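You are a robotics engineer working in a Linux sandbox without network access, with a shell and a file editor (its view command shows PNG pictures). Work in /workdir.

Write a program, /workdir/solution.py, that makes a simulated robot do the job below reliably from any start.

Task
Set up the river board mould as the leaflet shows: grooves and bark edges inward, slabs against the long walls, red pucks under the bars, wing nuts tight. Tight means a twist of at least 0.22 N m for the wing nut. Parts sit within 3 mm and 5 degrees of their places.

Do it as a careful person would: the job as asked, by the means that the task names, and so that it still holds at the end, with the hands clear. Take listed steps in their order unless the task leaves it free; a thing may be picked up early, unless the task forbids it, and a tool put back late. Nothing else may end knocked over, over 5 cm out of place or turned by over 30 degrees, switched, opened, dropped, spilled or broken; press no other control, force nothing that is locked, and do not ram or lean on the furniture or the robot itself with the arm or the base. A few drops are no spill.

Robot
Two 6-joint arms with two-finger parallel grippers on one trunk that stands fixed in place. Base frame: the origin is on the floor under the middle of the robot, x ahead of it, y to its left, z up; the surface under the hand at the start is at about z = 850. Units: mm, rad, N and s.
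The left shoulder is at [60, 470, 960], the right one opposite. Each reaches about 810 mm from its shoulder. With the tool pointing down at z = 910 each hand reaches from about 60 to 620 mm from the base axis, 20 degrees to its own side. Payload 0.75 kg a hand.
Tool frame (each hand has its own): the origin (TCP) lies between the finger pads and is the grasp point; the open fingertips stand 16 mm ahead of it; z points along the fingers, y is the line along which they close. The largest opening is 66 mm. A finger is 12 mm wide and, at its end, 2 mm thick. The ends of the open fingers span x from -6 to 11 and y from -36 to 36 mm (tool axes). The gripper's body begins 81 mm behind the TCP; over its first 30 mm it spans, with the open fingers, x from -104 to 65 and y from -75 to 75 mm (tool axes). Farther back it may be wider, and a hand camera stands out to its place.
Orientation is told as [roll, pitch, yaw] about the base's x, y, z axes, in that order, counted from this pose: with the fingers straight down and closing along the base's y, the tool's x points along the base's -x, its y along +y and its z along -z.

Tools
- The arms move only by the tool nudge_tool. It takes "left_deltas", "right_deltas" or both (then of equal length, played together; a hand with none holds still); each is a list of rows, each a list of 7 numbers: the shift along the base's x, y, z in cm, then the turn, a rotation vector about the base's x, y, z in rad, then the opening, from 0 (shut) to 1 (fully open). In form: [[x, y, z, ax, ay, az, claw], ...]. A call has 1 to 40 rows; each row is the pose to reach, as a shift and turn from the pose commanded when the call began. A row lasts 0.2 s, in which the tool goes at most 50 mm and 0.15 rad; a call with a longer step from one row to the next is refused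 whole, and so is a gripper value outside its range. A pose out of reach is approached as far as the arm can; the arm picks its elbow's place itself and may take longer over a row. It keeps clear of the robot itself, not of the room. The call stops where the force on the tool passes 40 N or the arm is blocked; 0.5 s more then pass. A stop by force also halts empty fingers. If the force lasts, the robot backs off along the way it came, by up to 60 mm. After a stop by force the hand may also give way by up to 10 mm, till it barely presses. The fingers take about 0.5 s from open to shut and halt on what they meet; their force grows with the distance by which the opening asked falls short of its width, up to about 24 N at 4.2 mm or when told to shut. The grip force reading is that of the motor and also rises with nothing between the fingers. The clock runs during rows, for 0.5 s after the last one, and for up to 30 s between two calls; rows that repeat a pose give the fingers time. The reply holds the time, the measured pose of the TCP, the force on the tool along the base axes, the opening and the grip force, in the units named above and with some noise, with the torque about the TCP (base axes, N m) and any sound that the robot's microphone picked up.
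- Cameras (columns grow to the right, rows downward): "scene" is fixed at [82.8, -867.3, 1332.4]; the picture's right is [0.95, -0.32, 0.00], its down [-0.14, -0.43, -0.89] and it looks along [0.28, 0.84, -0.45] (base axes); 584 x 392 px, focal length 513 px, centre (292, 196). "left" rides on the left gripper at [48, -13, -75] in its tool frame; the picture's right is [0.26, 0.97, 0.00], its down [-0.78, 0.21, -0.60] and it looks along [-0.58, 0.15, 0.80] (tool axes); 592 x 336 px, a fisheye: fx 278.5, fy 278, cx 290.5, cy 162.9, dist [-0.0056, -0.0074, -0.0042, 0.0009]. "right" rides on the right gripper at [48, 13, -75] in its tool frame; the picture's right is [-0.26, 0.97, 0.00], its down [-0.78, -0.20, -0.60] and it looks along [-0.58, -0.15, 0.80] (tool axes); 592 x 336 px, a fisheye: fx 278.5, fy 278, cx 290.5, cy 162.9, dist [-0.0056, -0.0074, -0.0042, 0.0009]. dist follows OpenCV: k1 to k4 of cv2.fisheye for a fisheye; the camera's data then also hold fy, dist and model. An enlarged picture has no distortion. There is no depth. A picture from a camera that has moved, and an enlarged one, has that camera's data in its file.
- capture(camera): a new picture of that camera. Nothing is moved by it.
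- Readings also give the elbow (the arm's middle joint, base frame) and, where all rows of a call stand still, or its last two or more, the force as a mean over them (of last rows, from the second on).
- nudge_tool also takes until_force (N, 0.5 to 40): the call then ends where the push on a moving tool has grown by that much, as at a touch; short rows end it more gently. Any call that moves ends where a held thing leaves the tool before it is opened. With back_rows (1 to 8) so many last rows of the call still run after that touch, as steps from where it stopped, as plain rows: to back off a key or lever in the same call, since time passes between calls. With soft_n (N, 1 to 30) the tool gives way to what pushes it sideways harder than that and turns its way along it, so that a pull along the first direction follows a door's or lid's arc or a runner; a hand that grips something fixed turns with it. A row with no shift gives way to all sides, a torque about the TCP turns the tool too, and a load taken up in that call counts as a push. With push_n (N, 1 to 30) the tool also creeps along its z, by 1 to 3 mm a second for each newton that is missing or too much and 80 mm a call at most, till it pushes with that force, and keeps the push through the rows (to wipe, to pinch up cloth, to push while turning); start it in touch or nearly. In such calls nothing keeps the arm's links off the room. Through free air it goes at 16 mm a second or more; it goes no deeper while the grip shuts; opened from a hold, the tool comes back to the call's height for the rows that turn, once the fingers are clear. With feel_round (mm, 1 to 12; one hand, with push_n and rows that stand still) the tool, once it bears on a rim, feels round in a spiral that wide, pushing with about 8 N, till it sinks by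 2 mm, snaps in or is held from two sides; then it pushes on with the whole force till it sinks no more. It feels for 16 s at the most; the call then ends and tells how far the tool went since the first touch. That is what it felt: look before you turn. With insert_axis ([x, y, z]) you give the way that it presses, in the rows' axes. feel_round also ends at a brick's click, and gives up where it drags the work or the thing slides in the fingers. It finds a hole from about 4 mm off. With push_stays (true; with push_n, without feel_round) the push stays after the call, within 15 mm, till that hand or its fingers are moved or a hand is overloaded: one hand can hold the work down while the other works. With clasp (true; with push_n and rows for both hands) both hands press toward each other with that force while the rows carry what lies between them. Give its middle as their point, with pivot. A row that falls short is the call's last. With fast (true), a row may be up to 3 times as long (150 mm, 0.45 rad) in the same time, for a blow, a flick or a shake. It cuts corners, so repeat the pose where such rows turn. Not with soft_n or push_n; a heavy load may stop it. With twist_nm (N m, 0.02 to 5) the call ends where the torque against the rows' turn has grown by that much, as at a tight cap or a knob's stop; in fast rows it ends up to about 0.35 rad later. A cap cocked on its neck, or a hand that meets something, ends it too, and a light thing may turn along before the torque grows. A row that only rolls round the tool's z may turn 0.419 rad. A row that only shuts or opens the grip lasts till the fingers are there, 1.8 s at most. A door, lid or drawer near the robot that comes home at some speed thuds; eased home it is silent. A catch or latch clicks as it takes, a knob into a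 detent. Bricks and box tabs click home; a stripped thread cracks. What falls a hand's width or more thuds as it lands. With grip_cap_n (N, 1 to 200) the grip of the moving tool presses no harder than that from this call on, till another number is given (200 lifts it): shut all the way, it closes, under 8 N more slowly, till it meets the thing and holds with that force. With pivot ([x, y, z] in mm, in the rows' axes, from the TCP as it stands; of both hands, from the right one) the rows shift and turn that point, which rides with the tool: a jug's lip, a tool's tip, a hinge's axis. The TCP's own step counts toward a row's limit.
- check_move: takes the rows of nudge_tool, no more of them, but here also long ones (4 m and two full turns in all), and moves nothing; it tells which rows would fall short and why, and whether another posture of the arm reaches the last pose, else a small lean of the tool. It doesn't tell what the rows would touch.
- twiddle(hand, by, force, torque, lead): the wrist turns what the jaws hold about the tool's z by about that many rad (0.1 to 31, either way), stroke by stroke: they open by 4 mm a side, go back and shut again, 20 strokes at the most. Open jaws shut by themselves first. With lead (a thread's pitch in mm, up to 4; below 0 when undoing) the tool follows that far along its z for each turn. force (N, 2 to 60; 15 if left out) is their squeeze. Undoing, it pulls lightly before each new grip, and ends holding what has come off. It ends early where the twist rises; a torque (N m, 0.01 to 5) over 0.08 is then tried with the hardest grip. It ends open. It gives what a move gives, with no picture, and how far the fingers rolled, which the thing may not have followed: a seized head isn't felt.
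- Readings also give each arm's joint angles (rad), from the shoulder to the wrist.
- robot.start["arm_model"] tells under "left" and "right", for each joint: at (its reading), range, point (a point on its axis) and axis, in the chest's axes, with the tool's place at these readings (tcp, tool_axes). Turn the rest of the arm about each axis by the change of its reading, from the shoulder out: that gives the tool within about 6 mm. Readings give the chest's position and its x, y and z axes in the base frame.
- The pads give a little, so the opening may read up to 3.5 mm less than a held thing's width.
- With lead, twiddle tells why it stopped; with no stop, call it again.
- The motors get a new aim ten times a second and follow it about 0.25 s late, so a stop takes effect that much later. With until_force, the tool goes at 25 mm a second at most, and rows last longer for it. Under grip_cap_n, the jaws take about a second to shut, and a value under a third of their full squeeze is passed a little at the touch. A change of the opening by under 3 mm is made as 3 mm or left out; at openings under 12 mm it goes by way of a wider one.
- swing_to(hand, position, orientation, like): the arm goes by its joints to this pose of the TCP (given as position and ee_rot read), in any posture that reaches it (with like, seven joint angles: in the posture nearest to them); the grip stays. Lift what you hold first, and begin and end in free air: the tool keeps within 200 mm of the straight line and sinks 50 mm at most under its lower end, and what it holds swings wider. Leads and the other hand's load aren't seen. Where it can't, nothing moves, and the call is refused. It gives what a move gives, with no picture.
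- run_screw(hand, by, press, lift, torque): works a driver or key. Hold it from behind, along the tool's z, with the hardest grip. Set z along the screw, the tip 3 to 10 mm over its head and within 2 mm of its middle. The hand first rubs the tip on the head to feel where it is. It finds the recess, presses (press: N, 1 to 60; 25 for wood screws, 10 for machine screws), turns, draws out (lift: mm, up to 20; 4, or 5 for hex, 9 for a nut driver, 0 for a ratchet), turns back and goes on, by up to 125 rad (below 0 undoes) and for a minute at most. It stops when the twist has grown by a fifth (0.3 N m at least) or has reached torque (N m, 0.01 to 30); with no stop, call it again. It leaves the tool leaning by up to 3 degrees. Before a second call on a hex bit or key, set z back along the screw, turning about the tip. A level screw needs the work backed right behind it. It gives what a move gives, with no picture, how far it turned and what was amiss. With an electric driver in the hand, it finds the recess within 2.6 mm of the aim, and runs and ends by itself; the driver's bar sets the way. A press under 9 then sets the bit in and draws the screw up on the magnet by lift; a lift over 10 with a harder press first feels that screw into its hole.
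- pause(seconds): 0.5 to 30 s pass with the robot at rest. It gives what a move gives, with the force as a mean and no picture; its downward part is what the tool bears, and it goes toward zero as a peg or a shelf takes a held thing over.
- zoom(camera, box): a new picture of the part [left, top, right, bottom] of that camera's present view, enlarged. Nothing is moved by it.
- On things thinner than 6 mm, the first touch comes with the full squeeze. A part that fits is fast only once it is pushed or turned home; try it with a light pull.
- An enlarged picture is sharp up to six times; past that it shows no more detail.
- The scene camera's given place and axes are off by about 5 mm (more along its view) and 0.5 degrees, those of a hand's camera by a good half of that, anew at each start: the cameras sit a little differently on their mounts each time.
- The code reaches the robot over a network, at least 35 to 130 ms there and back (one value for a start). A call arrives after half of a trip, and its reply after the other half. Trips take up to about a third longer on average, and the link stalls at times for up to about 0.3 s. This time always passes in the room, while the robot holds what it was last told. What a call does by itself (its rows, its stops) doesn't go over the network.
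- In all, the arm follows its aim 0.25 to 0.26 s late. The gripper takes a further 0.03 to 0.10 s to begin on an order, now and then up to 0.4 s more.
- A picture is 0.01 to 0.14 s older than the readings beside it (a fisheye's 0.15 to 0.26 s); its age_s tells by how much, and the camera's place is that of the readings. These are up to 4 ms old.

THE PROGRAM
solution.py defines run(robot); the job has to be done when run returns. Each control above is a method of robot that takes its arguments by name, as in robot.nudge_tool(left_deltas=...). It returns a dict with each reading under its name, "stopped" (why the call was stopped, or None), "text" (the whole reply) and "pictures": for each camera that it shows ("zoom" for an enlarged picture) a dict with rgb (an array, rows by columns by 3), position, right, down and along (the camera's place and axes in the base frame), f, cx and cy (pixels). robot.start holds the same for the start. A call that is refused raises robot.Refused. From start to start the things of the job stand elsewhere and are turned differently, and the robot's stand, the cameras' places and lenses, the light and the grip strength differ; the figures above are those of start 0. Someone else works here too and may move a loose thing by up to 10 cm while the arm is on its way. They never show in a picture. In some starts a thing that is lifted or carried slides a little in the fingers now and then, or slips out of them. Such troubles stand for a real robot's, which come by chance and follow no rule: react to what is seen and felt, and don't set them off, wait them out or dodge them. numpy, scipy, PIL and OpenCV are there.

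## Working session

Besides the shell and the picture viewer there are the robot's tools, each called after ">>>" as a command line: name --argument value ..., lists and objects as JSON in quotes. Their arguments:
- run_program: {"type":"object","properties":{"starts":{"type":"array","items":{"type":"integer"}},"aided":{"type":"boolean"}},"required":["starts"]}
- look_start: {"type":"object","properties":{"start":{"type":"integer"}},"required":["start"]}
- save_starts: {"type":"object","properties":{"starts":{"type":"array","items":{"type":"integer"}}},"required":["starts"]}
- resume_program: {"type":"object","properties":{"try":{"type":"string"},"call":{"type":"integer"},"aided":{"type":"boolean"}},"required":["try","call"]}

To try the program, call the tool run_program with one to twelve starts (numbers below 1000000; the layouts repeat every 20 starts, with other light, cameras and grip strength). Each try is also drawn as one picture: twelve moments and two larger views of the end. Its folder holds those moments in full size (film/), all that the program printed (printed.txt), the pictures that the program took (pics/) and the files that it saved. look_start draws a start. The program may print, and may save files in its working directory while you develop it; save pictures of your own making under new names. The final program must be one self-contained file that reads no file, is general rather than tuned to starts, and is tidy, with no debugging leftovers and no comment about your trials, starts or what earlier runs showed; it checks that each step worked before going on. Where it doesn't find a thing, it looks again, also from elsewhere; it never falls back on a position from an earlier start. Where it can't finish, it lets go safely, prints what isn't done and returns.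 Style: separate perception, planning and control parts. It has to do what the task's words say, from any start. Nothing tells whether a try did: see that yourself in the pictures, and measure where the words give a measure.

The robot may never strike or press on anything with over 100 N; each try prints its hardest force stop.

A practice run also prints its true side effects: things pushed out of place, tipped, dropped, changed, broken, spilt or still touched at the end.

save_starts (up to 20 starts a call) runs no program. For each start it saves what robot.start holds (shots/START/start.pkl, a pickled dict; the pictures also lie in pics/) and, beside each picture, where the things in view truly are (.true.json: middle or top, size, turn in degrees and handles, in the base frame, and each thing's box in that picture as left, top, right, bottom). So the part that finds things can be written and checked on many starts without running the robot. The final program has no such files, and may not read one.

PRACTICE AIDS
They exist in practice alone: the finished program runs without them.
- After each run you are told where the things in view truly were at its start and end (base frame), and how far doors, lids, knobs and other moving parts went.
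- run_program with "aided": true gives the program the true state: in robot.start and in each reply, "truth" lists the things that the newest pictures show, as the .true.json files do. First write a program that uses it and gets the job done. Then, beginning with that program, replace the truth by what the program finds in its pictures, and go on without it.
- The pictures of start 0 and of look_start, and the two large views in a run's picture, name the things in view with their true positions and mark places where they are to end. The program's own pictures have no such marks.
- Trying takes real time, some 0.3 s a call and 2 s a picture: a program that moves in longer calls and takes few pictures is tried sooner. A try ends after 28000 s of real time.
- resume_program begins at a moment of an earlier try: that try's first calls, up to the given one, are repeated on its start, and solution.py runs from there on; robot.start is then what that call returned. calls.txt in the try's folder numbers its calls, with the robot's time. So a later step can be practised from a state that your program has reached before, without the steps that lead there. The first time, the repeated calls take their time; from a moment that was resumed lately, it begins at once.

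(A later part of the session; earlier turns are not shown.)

View /workdir/tmp/a.png

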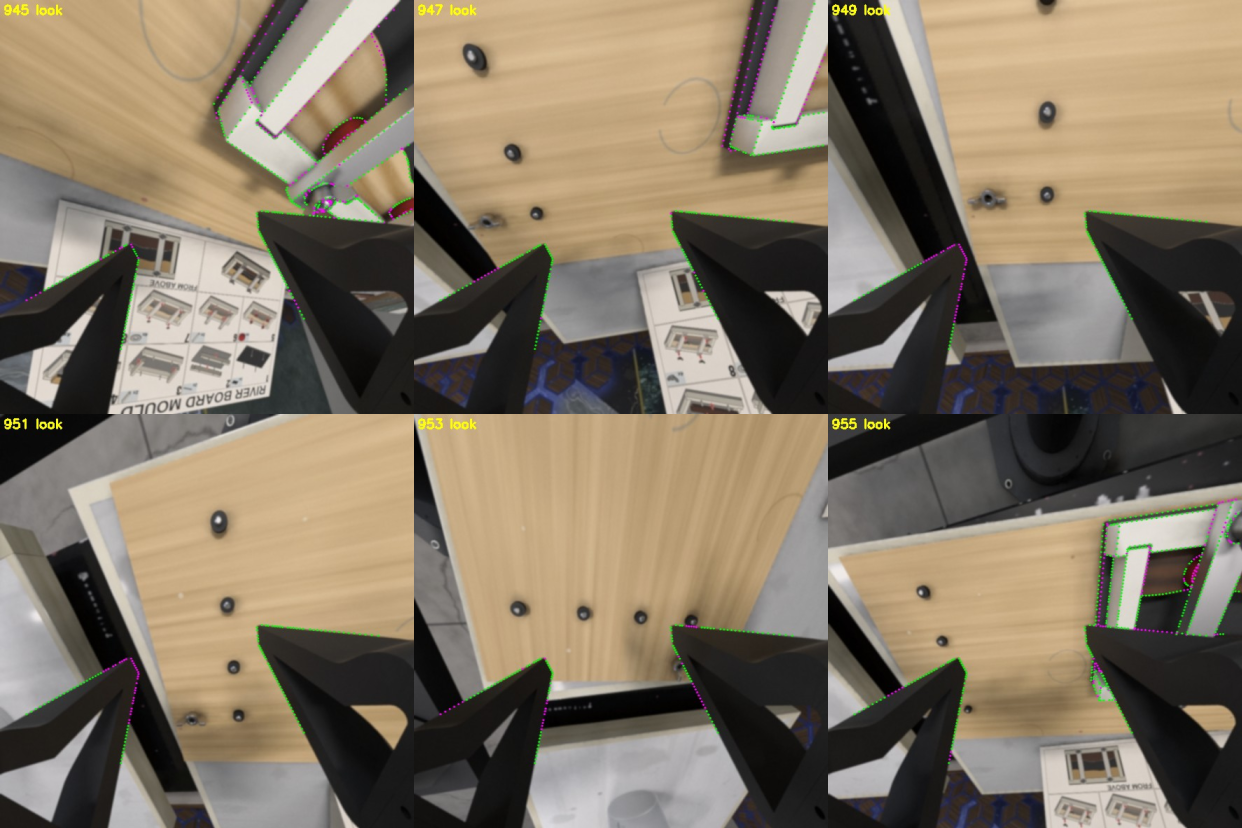

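```bash
cd /workdir && ls && wc -l src/*.py && cat solution.py && cat drive.py
```

```text
__pycache__
ba.py
build.py
dev.py
drive.py
ed.py
exp.py
harness.py
lg
lint.py
lr
mont.py
pics
rc
replay.py
rp
runs
shots
solution.py
src
start0
tmp
viz.py
   101 src/a_geometry.py
   179 src/b_shapes.py
   156 src/c_parts.py
   270 src/d_vision.py
    13 src/devlog.py
   101 src/e_arm.py
   271 src/f_scene.py
   247 src/g_search.py
   134 src/h_space.py
   358 src/i_plan.py
   229 src/j_motion.py
    64 src/k_survey.py
   396 src/l_work.py
   136 src/m_refind.py
    94 src/n_nuts.py
   180 src/o_job.py
  2929 total
import sys; sys.path.insert(0,"/workdir")
from drive import *
def run(robot): fresh(robot,7)
from harness import *
from o_job import *
def setup(robot):
    robot=Bot(robot); L.ck=lambda n,o: save(f'c{L.calls}',o); return robot
def limit(first,n,in_a_row=0):
    complete=Job.complete
    def some(self,places):
        i=self.steps.index(places)
        if i==first and in_a_row: self.recover(places,in_a_row)
        if first<=i<n: complete(self,places)
    Job.complete=some
def fresh(robot,n=7):
    limit(0,n); Job(setup(robot)).run()
def again(robot,path,n=7):
    job,places,in_a_row=load('/workdir/runs/'+path,setup(robot))
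    upgrade(job)
    limit(job.steps.index(places),n,in_a_row); Job.begin=lambda s:None; job.run()
def upgrade(job):
    for p in job.scene.parts:
        if not hasattr(p,'seat'): p.seat=inv(job.scene.plate.T)@p.T if p.place else None
    for a in job.arms:
        for k,v in dict(adrift=True,anchored_bias=a.bias,haste=1.0).items():
            if not hasattr(a,k): setattr(a,k,v)
```

```bash
cd /workdir && cat src/m_refind.py src/o_job.py
```

```text
from l_work import *
# ======================================================================================
# Control 4: looking for parts that have gone astray
# ======================================================================================


def fallen(kind, T, relief):
    """The pose in which a part comes to rest if it is let fall from T."""
    up = np.abs(T[2, :3]).argmax()
    centre = apply(T, kind.shape.centre)
    T = turned(T, rot_between(T[:3, up] * np.sign(T[2, up]), EZ), centre)
    points = apply(T, kind.shape.cloud)
    points[:, 2] = relief.at(points) - (points[:, 2] - points[:, 2].min())
    planes = ConvexHull(np.vstack([points, centre - 900 * EZ]), qhull_options='QJ').equations
    planes = planes[planes[:, 2] > 0.3]
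    heights = -(planes[:, :2] @ centre[:2] + planes[:, 3]) / planes[:, 2]
    T = turned(T, rot_between(EZ, planes[heights.argmin(), :3]), centre)
    return lifted(T, relief.rise(apply(T, kind.shape.cloud), 0))


class Finder:
    def __init__(self, worker):
        self.worker, self.scene, self.plate = worker, worker.scene, worker.plate
        self.best_supports = {}

    def look(self, target, distance, yaw, arm=None):
        """A wide picture of a point, by the given arm or else by the nearer one."""
        arm = arm or min(self.worker.arms.values(), key=lambda arm: norm(arm.chain.shoulder - target) + 80 * arm.parked)
        goals = viewpoints(arm.hand, target, distance, yaw * DEG)
        if not goals:
            return []
        self.worker.travel(arm, goals[0], FULL_OPENING)
        shot = self.worker.glance(arm)
        for part, support in self.worker.supports.items():
            self.best_supports[part] = max(support, self.best_supports.get(part, 0))
        return [shot]

    def strays(self):
        """The loose parts that the looks since the last call should have shown, and didn't."""
        supports, self.best_supports = self.best_supports, {}
        return [part for part in self.scene.parts if supports.get(part, 1) < 0.25 and not part.place and part is not self.plate]

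    def relocate(self, shots):
        """Seek the mould anew: by a long wall that stands on it, or else by the bare plate."""
        walls = [part for part in self.scene.parts if part.kind is LONG and part.place]
        region = np.c_[circle(160, 16, self.plate.at[:2]), np.zeros(16)]
        poses = [body.T @ pose(R=rot_z(turn)) @ inv(wall.seat) for wall in walls[:1] for turn in (0, np.pi)
                 for body in seek(LONG, shots, region, [self.plate.at[2]], [], 2)] or [find_plate(shots, self.plate.at[2])[1]]
        poses = [T @ pose(R=rot_z(np.pi * (T[:3, 0] @ self.plate.T[:3, 0] < 0))) for T in poses]
        self.scene.move_plate(min(poses, key=lambda T: norm(T[:3, 3] - self.plate.at)))

    def check_mould(self):
        """Look the mould over, as it may have been pushed. Returns whether it was found."""
        shots = []
        for size, yaw, least in ((4, 0, 0.6), (8, 80, 0.6), (8, -50, 0.55), (12, 30, 0.5), (12, -80, 0.45), (8, 0, 0.45)):
            self.worker.jostled(size)
            shots += self.look(self.plate.at, 300, yaw)
            trace('   mould', round(self.worker.mould_support(), 2))
            if self.worker.mould_support() > least:
                self.worker.mould_checked = True
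                return True
            if len(shots) > 1 and self.worker.mould_support() < 0.4:
                self.relocate([shot.refresh() for shot in shots])
        return False

    def levels(self, kind, region):
        """The heights that a part may lie on within a region."""
        board = self.scene.board[2, 3] + BOARD_TOP
        low, high = region.min(0), region.max(0)
        heights = self.worker.relief().at(box_corners(np.linspace(low[0], high[0], 40), np.linspace(low[1], high[1], 40), (0,)))
        mould = [self.plate.at[2] + z for z in (0, SLAB_HEIGHT, LONG_WALL[2], BAR_TOP, TABLE_TOP)]
        return [board + h for h in kind.heights] + [z for z in mould if (np.abs(heights - z) < 1.5).mean() > 0.004]

    def take_in(self, bodies, kind, shots):
        parts = [Part(kind, body.T) for body in bodies]
        for part in parts:
            self.scene.add(part, resting_spread(part))
            trace('   found', part.name, part.at, heading(part.T[:3, 0]) / DEG, part.T[:3, 2])
        for shot in shots if parts else []:
            fit = self.worker.fitted(shot, parts[0])[0]
            if fit.support()[0] > 0.45:
                self.scene.accept(fit)
        return parts

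    def where_it_fell(self, kind, T, shots):
        """The best of the poses that a part may have come to after a fall from T, if the shots bear it out."""
        relief, random, results = self.worker.relief(), np.random.default_rng(0), []
        for scatter in np.linspace(0, 1, 24):
            step = random.normal(size=6) * scatter * [10, 10, 0, 0, 0, 8 / kind.shape.radius]
            rolled = turned(T, rot(T[:3, 0] * random.choice([0, 0, 0, 1, -1]) * np.pi / 2), apply(T, kind.shape.centre))
            results.append(tried(kind, fallen(kind, stepped(rolled, step), relief), shots, self.scene.parts, 3))
        return max(results, key=lambda result: result[0])

    def where_it_belongs(self, lost, places, shots):
        """The poses that a part may have in the places next to it, and how well the shots bear them out."""
        poses = [lost.T @ step for step in slips(lost)] if lost.place else []
        for place in places:
            if place.kind is lost.kind and not lost.place and norm(apply(self.plate.T, place.T[:3, 3])[:2] - lost.at[:2]) < 45:
                poses += list(place.poses(self.plate.T)[:12 if lost.kind is NUT else 1])
        results = [tried(lost.kind, T, shots, self.scene.parts, 0.5) for T in poses]
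        return [(support + 0.1, body) for support, body in results]

    def refind(self, lost, vacant):
        """Look for a part round where it was last known to be. Returns it in a list, if it is found."""
        kind, centre = lost.kind, apply(lost.T, lost.shape.centre)
        self.scene.remove(lost)
        centre[2] = self.worker.relief().at(centre) + 10
        region = np.c_[circle(135, 16, centre[:2]), np.zeros(16)]
        shots, distance = [], 330 if kind.shape.radius > 50 else 260
        for looks in ([(0, 0, 0), (0, 0, 80)], [(60, 70, 0), (-70, 60, -70), (-60, -70, 0), (70, -60, 70)]):
            shots += [shot for x, y, yaw in looks for shot in self.look(centre + [x, y, 0], distance, yaw)]
            shots = [shot.refresh() for shot in shots]
            results = [(tried(kind, body.T, shots, self.scene.parts, 1)[0], body)
                       for body in seek(kind, shots, region, self.levels(kind, region), list(self.scene.parts), 1)]
            results += self.where_it_belongs(lost, vacant, shots)
            if all(support < 0.75 for support, _ in results):
                results.append(self.where_it_fell(kind, lost.T, shots))
            support, body = max(results, key=lambda result: result[0])
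            trace('   refind', [round(r[0], 2) for r in results])
            if support > (0.7 if len(looks) == 2 else 0.55):
                found = self.take_in([body], kind, shots)
                found[0].setbacks = lost.setbacks
                return found
        return []

    def sweep(self, kind, count, attempt):
        """Look over the whole board for so many more parts of a kind."""
        shots = []
        for arm in reversed(self.worker.arms.values()):
            for x, y, distance, yaw in BOARD_LOOKS[arm.hand.name]:
                shots += self.look(apply(self.scene.board, (x + 30 * attempt, y - 25 * attempt, 0)), distance - 40, yaw + 25 * attempt, arm)
            region = apply(self.scene.board, box_corners((-720, 560), (-130, 260), (0,)))
            bodies = seek(kind, [shot.refresh() for shot in shots], region, self.levels(kind, region), list(self.scene.parts), count)
            if self.take_in(bodies, kind, shots):
                return True
        return False
from n_nuts import *
# ======================================================================================
# The job
# ======================================================================================

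MOST_SETBACKS, MOST_ACTIONS = 14, 60
PLACE_SHIFT, PLACE_TURN = 3.0, 5 * DEG


class Unfinished(Exception):
    """The job can't be taken any further."""


class Job:
    def __init__(self, robot):
        self.robot, self.scene, self.steps = robot, Scene(robot.start), leaflet()
        self.arms = [Arm(robot, self.scene, hand) for hand in self.scene.hands]
        self.worker = self.finder = None
        self.at_mould, self.lost = False, []

    def begin(self):
        Survey(self.scene, self.arms).run()
        self.worker = Worker(self.scene, self.arms)
        self.finder = Finder(self.worker)

    def occupant(self, place):
        return next((part for part in self.scene.parts if part.place is place), None)

    def vacant(self, places):
        return [place for place in places if not self.occupant(place)]

    def loose(self, kind):
        return [part for part in self.scene.parts if part.kind is kind and not part.place]

    def adopt(self, part, places):
        """Take a part that was found again as placed, if it lies in one of the places."""
        for place in places:
            step = misplacement(self.scene.plate.T, part, place)
            step[:3] -= place.offset * np.clip(step[:3] @ place.offset / max(place.offset @ place.offset, 1), 0, 1.3)
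            if place.kind is part.kind and norm(step[:3]) < PLACE_SHIFT and norm(step[3:]) < (PLACE_TURN if part.shape.radius > 50 else 12 * DEG):
                self.scene.fix(part, self.scene.plate, place, part.T, WAYS[part.kind].play)

    def bring(self, vacant):
        """Make one move that takes a part to, or nearer to, one of the vacant places."""
        kind = vacant[0].kind
        vacant = [place for place in vacant if place.kind is kind]
        if not self.loose(kind) and not any(self.finder.sweep(kind, len(vacant), attempt) for attempt in range(3)):
            raise Unfinished(f'no {kind.name} was found')
        move = plan_move(self.scene, vacant)
        if move is None:
            trace('   no plan')
            raise Lost(self.loose(kind)[0])
        trace('=== move', move.part.name, move.hand.name, 'place' if move.place else 'stop', round(move.cost, 1), move.point, 'lean', round(np.arccos(-(move.part.T @ move.grasp)[2, 2]) / DEG))
        try:
            self.worker.pick(move)
            self.at_mould = bool(move.place)
            self.worker.put(move.place, move.stopover)
        except Setback:
            move.part.setbacks += 1
            raise

    def advance(self, places):
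        """Do the next thing that a step of the leaflet still needs. Returns False if it needs nothing."""
        mould, self.at_mould = self.scene.plate.T, True
        for part in filter(None, map(self.occupant, places)):
            allowed = min(1.8 + 0.25 * part.place.retouches, PLACE_SHIFT)
            if part.kind in (ASH_SLAB, WALNUT_SLAB) and slab_gaps(mould, part).max() > allowed - 0.3:
                part.place.retouches += 1
                self.worker.push(part)
                return True
            if part.kind is PUCK and norm(misplacement(mould, part, part.place)[:2]) > allowed:
                part.place.retouches += 1
                self.scene.free(part)
            if part.kind is NUT and not part.tight:
                Screwing(self.worker, part).run()
                return True
        vacant, self.at_mould = self.vacant(places), False
        if vacant:
            self.bring(vacant)
        return bool(vacant)

    def unload(self, gently):
        """Get both hands empty and clear. A held part is set down properly if it can be seen in the
        fingers, and else let go of where it was taken from."""
        worker = self.worker
        for arm in self.arms:
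            if not arm.parked:
                arm.relax()
        arm = worker.loaded_arm()
        if arm:
            part = arm.hand.part
            self.lost.append(part)
            if arm.hand.opening < 1 or worker.on_stud(part):
                worker.drop(arm)
            else:
                arm.rise(worker.hover_height(arm, arm.hand.tool, None, 15))
                if gently and worker.holds(arm) and worker.observe(arm, part, 3):
                    worker.put(None, stopovers(self.scene, part))
                    self.lost = [other for other in self.lost if other is not part]
                else:
                    worker.put_back(arm)
        for arm in self.arms:
            if not arm.parked:
                arm.rise(worker.hover_height(arm, arm.hand.tool, None, 15))

    def recover(self, places, in_a_row):
        """Clear up after a setback, and find what was lost or moved in it."""
        self.worker.jostled(1.5)
        self.unload(in_a_row < 3 and self.scene.plate not in self.lost)
        if self.at_mould and not self.finder.check_mould():
            raise Unfinished('the mould was not found again')
        self.at_mould = False
        self.finder.strays()
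        for _ in range(2):
            for part in self.lost:
                if part in self.scene.parts and part is not self.scene.plate:
                    for found in self.finder.refind(part, self.vacant(places)):
                        self.adopt(found, self.vacant(places))
            self.lost = self.finder.strays()
        self.lost = []

    def complete(self, places):
        """Do one step of the leaflet."""
        count = in_a_row = 0
        for _ in range(MOST_ACTIONS):
            checkpoint('s', (self, places, in_a_row))
            try:
                if in_a_row:
                    self.recover(places, in_a_row)
                    in_a_row = 0
                elif not self.advance(places):
                    return
            except (Setback, self.robot.Refused) as setback:
                trace('!!! SETBACK', setback)
                self.lost += [setback.part] if isinstance(setback, Lost) else []
                count, in_a_row = count + 1, in_a_row + 1
                if count > MOST_SETBACKS:
                    break
        raise Unfinished(f'a {places[0].kind.name} would not go in place')

    def faults(self):
        """What isn't as the leaflet shows."""
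        for place in itertools.chain(*self.steps):
            part = self.occupant(place)
            step = part and misplacement(self.scene.plate.T, part, place)
            if not part or norm(step[:3]) > PLACE_SHIFT or norm(step[3:]) > PLACE_TURN:
                yield f'a {place.kind.name} is not in its place'
            elif part.kind is NUT and not part.tight:
                yield 'a wing nut is not tight'

    def finish(self):
        """Leave the hands empty and clear, after a last look at the mould."""
        self.unload(False)
        for yaw in (0, 80):
            self.finder.look(self.scene.plate.at, 300, yaw)
        for arm in self.arms:
            if not arm.parked:
                self.worker.park(arm)

    def run(self):
        try:
            self.begin()
            for places in self.steps:
                self.complete(places)
        except Exception as reason:
            trace('CRASH', __import__('traceback').format_exc())
            print('Stopped:', reason)
        for _ in range(3 if self.worker else 0):
            try:
                self.finish()
                break
            except (Setback, self.robot.Refused) as reason:
                print('While clearing up:', reason)
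        faults = sorted(set(self.faults()))
        trace('FINAL', faults, *[f'\n   FINAL {p.name} {misplacement(self.scene.plate.T, p, p.place) * [1, 1, 1, 57, 57, 57]}' for p in self.scene.parts if p.place])
        print(f'Not done: {"; ".join(faults)}.' if faults else 'The mould is set up.')


def run(robot):
    Job(robot).run()
```

```bash
cd /workdir && cat src/l_work.py
```

```text
from k_survey import *
# ======================================================================================
# Control 3: looking, travelling, picking up and putting down
# ======================================================================================


class Lost(Setback):
    """A part isn't where it was thought to be."""

    def __init__(self, part):
        super().__init__(f'lost a {part.name}')
        self.part = part

    def __reduce__(self):  # dev
        return Lost, (self.part,)  # dev


def squared_up(grip, point, closing, play):
    """A part's pose in the tool's frame once the pads have centred it and turned it square, but for
    some play about its length."""
    closing, point = grip[:3, :3] @ closing, apply(grip, point)
    turn = rotvec(rot_between(closing, EY * np.sign(closing[1])))
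    turn -= grip[:3, 0] * np.clip(turn @ grip[:3, 0], -play, play)
    return shifted(turned(grip, rot(turn), point), -EY * point[1])


def slack(part, size):
    """The covariance and pivot of a step that a part may have made, in the fingers or on what it stands on."""
    if part.hand:
        turns = [0.4 if part.kind is LONG else 0.1, 1.5 if part.shape.radius > 50 else 3, 0.1]
        return spread(np.array([1.2, 0.03, 1.2]) * size, np.array(turns) * size), TIP
    return spread([size, size, 0], [0, 0, size * 50 / part.shape.radius]), apply(part.T, part.shape.centre)


def slips(part, far=False):
    """Larger steps that a part is apt to make, in its own frame: turns and slides in the fingers, or a nut's spin."""
    if not part.hand:
        return pose(R=axis_turns(2, np.arange(0, 180, 9 if part.kind is NUT and part.T[2, 2] > 0.9 and not far else 180) * DEG))
    if far:
        rolls, swings, shifts = (0,), np.array([-32, -20, -10, 10, 20, 32]), box_corners((0,), (0,), (-7, 0, 7))
    else:
        rolls, swings, shifts = (0, 7, -7, 14, -14) if part.kind is LONG else (0,), np.array([0, 6, -6, 12, -12, 20, -20]), np.zeros((1, 3))
    turns = [rot(np.array([roll, swing, 0]) * DEG) for swing in swings * (1 if part.shape.radius > 50 else 2) for roll in rolls]
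    grips = [shifted(turned(part.grip, R, TIP), step) for R in turns for step in shifts]
    return inv(part.grip) @ np.array([*grips, *shifted(part.grip, box_corners((-5, 0, 5), (0,), (-6, 0, 5)) * (2 if far else 1))])


class Worker:
    def __init__(self, scene, arms):
        self.scene, self.arms, self.plate = scene, {arm.hand: arm for arm in arms}, scene.plate
        self.taken_at, self.taken_width, self.mould_checked, self.supports = None, 0, False, {}

    def relief(self):
        return Relief(self.scene.board, [part for part in self.scene.parts if not part.hand])

    def jostled(self, size):
        """Allow for the mould's having been pushed by about size mm."""
        self.scene.loosen(self.plate, *slack(self.plate, size))
        for part in self.scene.parts:
            if part.place and WAYS[part.kind].play > 1:
                self.scene.loosen(part, *slack(part, min(size / 4, 0.3)))
            elif part.place and part.shape.radius > 50:
                self.scene.fix(part, self.plate, part.place, self.plate.T @ part.seat, WAYS[part.kind].play)

    def unsettle(self, part, size):
        """Allow for a part's having moved by about size mm. What sits firmly in the mould takes that along."""
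        covariance, pivot = slack(part, size)
        if part.place and WAYS[part.kind].play < 1:
            self.scene.loosen(self.plate, *slack(self.plate, size))
            covariance = spread(0, [0, 0, 2.5 * size * (part.kind is NUT)])
        self.scene.loosen(part, covariance, pivot)

    def loaded_arm(self):
        return next((arm for arm in self.arms.values() if arm.hand.part), None)

    def fitted(self, shot, part):
        """A fit without the other parts that the shot doesn't bear out, and the support of the given part."""
        fit = self.scene.fit(shot, fingers=shot.opening > 5, wide=True)
        fit.supports = {p: evenly_supported(fit, twin) for p, twin in fit.twins.items() if fit.support(twin)[1] >= 12}
        astray = [fit.twins[p] for p, support in fit.supports.items() if support < 0.25 and p is not part]
        fit.supports = {p: support for p, support in fit.supports.items() if fit.support(fit.twins[p])[1] >= 40}
        if astray:
            fit.leave_out(astray)
        trace('   fit', shot.hand.name, np.round(fit.support(), 2), fit.strayed()[:6] * [1, 1, 1, 57, 57, 57], [f'{p.name} {s:.2f}' for p, s in fit.supports.items()])
        return fit, evenly_supported(fit, fit.twins[part]) if part in fit.twins else 0.0

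    def glance(self, arm):
        """Learn from a wide picture, and return it."""
        shot = arm.shoot_wide()
        fit = self.fitted(shot, arm.hand.part)[0]
        self.supports = fit.supports if fit.support()[0] > 0.45 else {part: 0 for part in fit.supports if part.place or part is self.plate}
        if fit.support()[0] > 0.45:
            self.scene.accept(fit)
        snapshot(shot.refresh(), self.scene.parts + shot.screens, 'look')
        return shot

    def mould_support(self):
        """How well the last wide picture bore the mould out."""
        return np.mean([support for part, support in self.supports.items()
                        if part is self.plate or part.place and part.shape.radius > 50] or [1])

    def sight_mould(self, arm):
        """See that the mould is where it is thought to be, before the held part comes down on it."""
        checked, self.mould_checked = self.mould_checked, False
        for size, height in ((0, 0), (5, 0), (5, 70)):
            if size:
                self.jostled(size)
            if height:
                arm.rise(height)
            self.glance(arm)
            trace('   mould', round(self.mould_support(), 2))
            if self.mould_support() > (0.35 if checked else 0.5):
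                return
        raise Lost(self.plate)

    def likeliest_slip(self, shot, part, T, steps):
        """The slip from the pose T after which the shot bears a part out best."""
        others, supports = [p for p in self.scene.parts if p is not part], []
        covariance, pivot = slack(part, 1.5)
        axes = own_axes(part.hand.tool) @ lever(pivot, part.grip[:3, 3]) if part.hand else lever(pivot, part.at)
        for step in steps:
            body = Body(part.name, part.shape, T @ step)
            fit = Fit([shot], [body], [body], axes @ covariance @ axes.T + spread(0.2, 0.1), others).settle((5, 2))
            supports.append(evenly_supported(fit, body))
        trace('   slips', np.round(supports, 2))
        return steps[np.argmax(supports)]

    def observe(self, arm, part, size, points=None, least=0.4):
        """Learn from a picture of a part that may have moved by about size mm. Where that doesn't
        fit, wider steps and slips are tried. Returns whether the part was seen."""
        corners = apply(part.T, part.shape.corners)
        shot = arm.shoot(corners if points is None else np.vstack([corners, points]), 110)
        before, grip, was, best = self.scene.catch_up(shot), part.grip, part.T, None
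        good = 0.6 if part.kind is NUT else 0.66
        for size, steps, enough in ((size, None, good), (2, slips(part), good), (4, None, least + 0.05), (2, slips(part, far=True), 0)):
            if steps is not None and len(steps) == 1:
                continue
            step = np.eye(4) if steps is None else self.likeliest_slip(shot, part, best[0].twins.get(part, part).T, steps)
            self.scene.covariance, part.T, part.grip = before.copy(), was @ step, grip @ step if part.hand else None
            self.unsettle(part, size)
            if size > 3:
                self.scene.loosen_hand(arm.hand, spread(0.8, 0.2))
            if size > 3 and part.hand:
                self.scene.loosen(part, spread([0, 1, 0], [3, 0, 1]), TIP)
            fit, support = self.fitted(shot, part)
            if best is None or support > best[1] + (0.15 if part.hand and steps is not None else 0.1):
                best = fit, support, self.scene.covariance, part.T, part.grip
            if best[1] > enough:
                break
        fit, support, self.scene.covariance, part.T, part.grip = best
        if support > least:
            self.scene.accept(fit)
            trace('   saw', part.name, round(support, 2), step_between(was, part.T) * [1, 1, 1, 57, 57, 57])
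        snapshot(shot.refresh(), self.scene.parts + shot.screens, 'see')
        return support > least

    def travel(self, arm, goal, opening=None, gap=22):
        """Go over everything to the joint angles goal, once the other arm is out of the way."""
        relief = self.relief()
        for other in self.arms.values():
            if other is not arm and not other.parked:
                self.park(other)
        arm.anchor()
        arm.claw = arm.claw if opening is None else opening / FULL_OPENING
        arm.glide(route(arm.hand, relief, goal, tool_cloud(arm.hand, opening), gap), 0.55 if arm.hand.part else 0.75, hold=2)

    def park(self, arm):
        arm.park(route(arm.hand, self.relief(), arm.parking, tool_cloud(arm.hand))[:-1])

    def hover_height(self, arm, tool, opening, gap):
        return max(self.relief().rise(apply(tool, tool_cloud(arm.hand, opening)), 9), 0) + gap

    def hover(self, arm, tool, opening, gap):
        """The joint angles at which the tool is clear of everything, over the given pose."""
        return raised_angles(arm.hand, arm.hand.angles_for(tool), self.hover_height(arm, tool, opening, gap))

    def pick(self, move):
        arm, hand, part = self.arms[move.hand], move.hand, move.part
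        small = part.shape.radius < 50
        self.travel(arm, self.hover(arm, part.T @ move.grasp, move.opening, 22), move.opening)
        expected = part.T
        if not self.observe(arm, part, 0.7, least=max(0.52 - 0.1 * part.setbacks, 0.28)):
            raise Lost(part)
        if norm(step_between(expected, part.T) * np.repeat([1, part.shape.radius * bool(part.kind.period)], 3)) > 6:
            raise Setback('the part lies otherwise than planned for')
        tool = part.T @ turned(move.grasp, rot_z(0 if part.kind.period else -step_between(expected, part.T)[5]), np.zeros(3))
        fingers = apply(tool, gripper_clouds(round(move.opening))[0])
        grounded = part.kind is WASHER and self.relief().rise(fingers, 0) > -1
        if grounded:
            tool = shifted(tool, (part.at - fingers[fingers[:, 2] < fingers[:, 2].min() + 0.9].mean(0)) * [1, 1, 0])
        height = self.hover_height(arm, tool, move.opening, 12)
        arm.home_in(hand.tool_at(self.hover(arm, tool, move.opening, 12)), 2.5, height=7, tries=4)
        arm.through([lifted(tool, 1)])
        if not arm.home_in(tool, 1.2 if small else 2.0, height=1.5 if small else 2.5, tries=5):
            trace('   blocked')
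            raise Lost(part)
        if grounded:
            arm.dip(3)
        skew = np.arcsin(min(norm(np.cross(part.T[:3, :3] @ move.closing, hand.tool[:3, 1])), 1)) / DEG
        arm.set_opening(0)
        trace('   shut', hand.opening, move.width, 'skew', round(skew, 1))
        if abs(hand.opening - move.width + 0.5) > 3.5:
            arm.set_opening(move.opening)
            raise Lost(part)
        play = (6 + 3 * max(hand.opening - move.width - 0.2, 0)) * DEG if skew > 5 else 0
        self.scene.attach(part, hand, squared_up(inv(hand.tool) @ part.T, move.point, move.closing, play))
        wobble = 1.5 if small else 0.4
        self.scene.loosen(part, spread([1 + skew / 15, 0.4, 1 + skew / 12], [wobble + skew / 7, 1 + skew / 10, wobble + skew / 20]), TIP)
        self.taken_at, self.taken_width = hand.tool, hand.opening
        slide = plan_slide(hand, self.relief(), SHOULDER_TORQUE - 0.15 * part.setbacks)
        if slide.any():
            trace('   slide in', slide)
            arm.relax()
            arm.through([shifted(hand.tool, slide)], 0.15, free=False)
        arm.bearing, self.taken_at = True, hand.tool
        arm.rise(max(height + 10, self.hover_height(arm, hand.tool, None, 12) * slide.any()))
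        self.check_load(arm, 1)

    def holds(self, arm):
        return abs(arm.hand.opening - self.taken_width) < 5

    def check_load(self, arm, slip, points=None):
        """See how the held part sits, as it may have slid in the fingers."""
        part = arm.hand.part
        if not self.holds(arm) or not self.observe(arm, part, slip, points):
            raise Lost(part)

    def put(self, place, stopovers=None):
        """Put the held part in its place, or else down in one of the given poses."""
        arm = self.loaded_arm()
        hand, part = arm.hand, arm.hand.part
        way, entry = WAYS[part.kind], place.entry if place else 10
        T, cost = best_release(hand, self.relief(), place.poses(self.plate.T) if place else alike(part.kind, stopovers).reshape(-1, 4, 4), entry + 5)
        trace('   release cost', cost)
        if not np.isfinite(cost):
            raise Setback('the grip does not suit the place')
        local = inv(self.plate.T) @ T
        targets = apply(lifted(T, entry), way.keys)
        over = hand.tool_at(self.hover(arm, T @ inv(part.grip), None, 18))
        if place:
            over = lookout(hand, over, targets)
        self.travel(arm, self.hover(arm, over, None, max(0, 18 + self.relief().rise(apply(over, tool_cloud(hand)), 9))))
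        self.check_load(arm, 1, targets)
        if place:
            self.sight_mould(arm)
        if place and part.kind is not PUCK:
            self.lead_in(arm, place, local)
        else:
            tool = lifted(self.plate.T @ local, 4) @ inv(part.grip)
            arm.through([hand.tool_at(self.hover(arm, tool, None, 10)), lifted(tool, 3)])
            self.check_load(arm, 0.3)
            arm.home_in(lifted(self.plate.T @ local, 3) @ inv(part.grip), way.tolerance if place else 2.5, apply(part.grip, way.keys), 1.7, 8)
        self.set_down(arm, local, way.fall if place else 6)
        self.let_go(arm, place, local)

    def sinking(self, arm, T):
        """How far both ends of the held part are below where they would be at the pose T."""
        part = arm.hand.part
        misses = arm.misses(T @ inv(part.grip), apply(part.grip, WAYS[part.kind].keys))
        trace('      misses', misses.ravel())
        return misses[:, 2].min()

    def lead_in(self, arm, place, local):
        """Start the held part into its place."""
        hand, part, way = arm.hand, arm.hand.part, WAYS[arm.hand.part.kind]

        def entry():
            return lifted(self.plate.T @ local, place.entry)

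        def tool(row, signs):
            return way.pose(entry(), row, *signs) @ inv(part.grip)

        choices = sorted(itertools.product((1, -1), repeat=2), key=lambda signs: strain(hand.chain, hand.angles_for(tool(way.start, signs))))
        for attempt in range(3):
            signs = choices[(attempt + 3 * part.setbacks) // 2 % 3]
            arm.through([hand.tool_at(self.hover(arm, tool(way.start, signs), None, 6)), lifted(tool(way.start, signs), 2)])
            self.check_load(arm, 0.3)
            arm.home_in(tool(way.start, signs), way.tolerance, apply(part.grip, way.keys), tries=8)
            if len(way.steps):
                self.wedge_in(arm, way, functools.partial(tool, signs=signs))
            else:
                self.peg_in(arm, entry())
            self.jostled(0.7)
            self.check_load(arm, 1)
            if self.sinking(arm, entry()) > (8 if len(way.steps) else 3):
                return
            arm.relax()
            arm.rise(max(self.sinking(arm, entry()), 0) + 12)
            self.check_load(arm, 1)
        raise Setback('found no way in')

    def peg_in(self, arm, entry):
        """Press the held part lightly on the studs, and rub it round on them if it doesn't sink."""
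        arm.dip((4 if arm.hand.part.kind is WASHER else 6) - self.sinking(arm, entry))
        if 2 < self.sinking(arm, entry) < 4.5:
            arm.dip(4)
        if self.sinking(arm, entry) < 4.5:
            pressed = arm.hand.tool_at(arm.aim)
            arm.through([*shifted(pressed, np.array(SPIRAL)), lifted(pressed, -2)], 0.06, free=False, hold=2)

    def wedge_in(self, arm, way, tool):
        """Dip one corner of the held part into the gap, slide it up to the sides, and level it."""
        row = way.start
        for step in way.steps:
            if step[2:].any():
                row = row + step
                arm.through([tool(row)], 0.08, free=False)
            else:
                row = row + unit(step) * arm.slide(unit((tool(row + step) - tool(row))[:3, 3]), norm(step))

    def set_down(self, arm, local, early):
        """Lower the held part straight down to the height of the pose local in the mould's frame, or as
        far as the fingers can go with it. It may come to rest so many mm early."""
        hand, part, T = arm.hand, arm.hand.part, self.plate.T @ local
        tilted = part.kind in (WASHER, NUT)
        T = stepped(T, step_between(T, part.T) * [1, 1, 0, tilted, tilted, 1])
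        fingers = apply(T @ inv(part.grip), gripper_clouds(round(hand.opening + 7))[0])
        T, last = lifted(T, np.clip(self.relief().rise(fingers, 1.5) + 1, 0, 12)), -np.inf
        if part.kind is not PUCK:
            arm.through([T @ inv(part.grip)], 0.15, free=False)
        arm.bearing = False
        for depth in (1, 4, 7, 10):
            if part.kind is PUCK:
                arm.dip(-self.sinking(arm, T))
            else:
                arm.through([lifted(T, -depth) @ inv(part.grip)], 0.1, free=False)
            if self.sinking(arm, T) <= -early:
                self.check_load(arm, 1)
            sunk = self.sinking(arm, T)
            if sunk > -1.5 or -early < sunk < last + 0.7:
                return
            last = sunk
        raise Setback('the part does not go down')

    def let_go(self, arm, place, local):
        hand, part = arm.hand, arm.hand.part
        arm.relax()
        self.scene.detach(part)
        self.scene.set_level(part, self.plate.T @ local)
        self.jostled(0.4)
        if place:
            play, T = WAYS[part.kind].play, self.plate.T @ local
            T = T if part.shape.radius > 50 else pose(T[:3, 3], part.T[:3, :3])
            self.scene.fix(part, self.plate, place, part.T if play > 1 else T, play)
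        arm.set_opening(hand.opening + 7)
        arm.rise(self.hover_height(arm, hand.tool, None, 25))
        if not self.observe(arm, part, 0 if place else 1.5):
            raise Lost(part)
        trace('   placed', step_between(local, inv(self.plate.T) @ part.T) * [1, 1, 1, 57, 57, 57])

    def on_stud(self, part):
        local = apply(inv(self.plate.T), part.at)
        return part.kind in (WASHER, NUT) and norm(np.abs(local[:2]) - [STUD_X, STUD_Y]) < 3 and local[2] < STUD_TOP - 4

    def put_back(self, arm):
        """Let go of a part whose pose in the fingers isn't known, low over the spot that it was taken from."""
        hand, part = arm.hand, arm.hand.part
        tool = lifted(self.taken_at, 3 if part.shape.radius > 50 else 9)
        self.travel(arm, self.hover(arm, tool, None, 30), gap=22 + part.shape.radius / 4)
        arm.home_in(hand.tool_at(self.hover(arm, tool, None, 30)), 4, height=10, tries=2)
        arm.through([tool], 0.1)
        self.drop(arm)

    def drop(self, arm):
        """Open the fingers and take it that the hand is empty."""
        self.scene.detach(arm.hand.part)
        arm.bearing = False
        arm.set_opening(max(arm.hand.opening + 8, 14))
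        arm.rise(50)

    def push(self, slab):
        """Push a slab towards its long wall, with shut fingers at its bark."""
        plan = plan_push(self.scene.hands, self.relief(), self.plate.T, slab)
        if plan is None:
            raise Setback('no hand reaches the bark')
        hand, tool, direction, gap, away = plan
        arm, grip = self.arms[hand], inv(slab.T) @ tool
        self.travel(arm, self.hover(arm, tool, 50, 18), 50)
        if not self.observe(arm, slab, 0.3):
            raise Lost(slab)
        tool = slab.T @ grip
        arm.set_opening(0)
        arm.home_in(hand.tool_at(self.hover(arm, tool, 0, 10)), 2.5, height=7, tries=4)
        arm.through([tool])
        arm.home_in(tool, 2.5, height=2.5, tries=3)
        origin = hand.tool[:3, 3]
        arm.slide(direction, gap + away + 4, lag=5.5, first=gap + away - 6)
        pushed = (hand.tool[:3, 3] - origin) @ direction
        arm.through([shifted(hand.tool, -4 * direction)])
        arm.rise(self.hover_height(arm, hand.tool, 50, 25))
        arm.set_opening(50)
        self.scene.fix(slab, self.plate, slab.place, self.plate.T @ shifted(slab.place.T, slab.place.offset / SLAB_GAP * np.clip(gap + away - 6 - pushed, 0.3, gap)), 1.5)
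        self.jostled(1.2)
        if not self.observe(arm, slab, 1):
            raise Lost(slab)
        trace('   pushed', pushed, slab_gaps(self.plate.T, slab))
```

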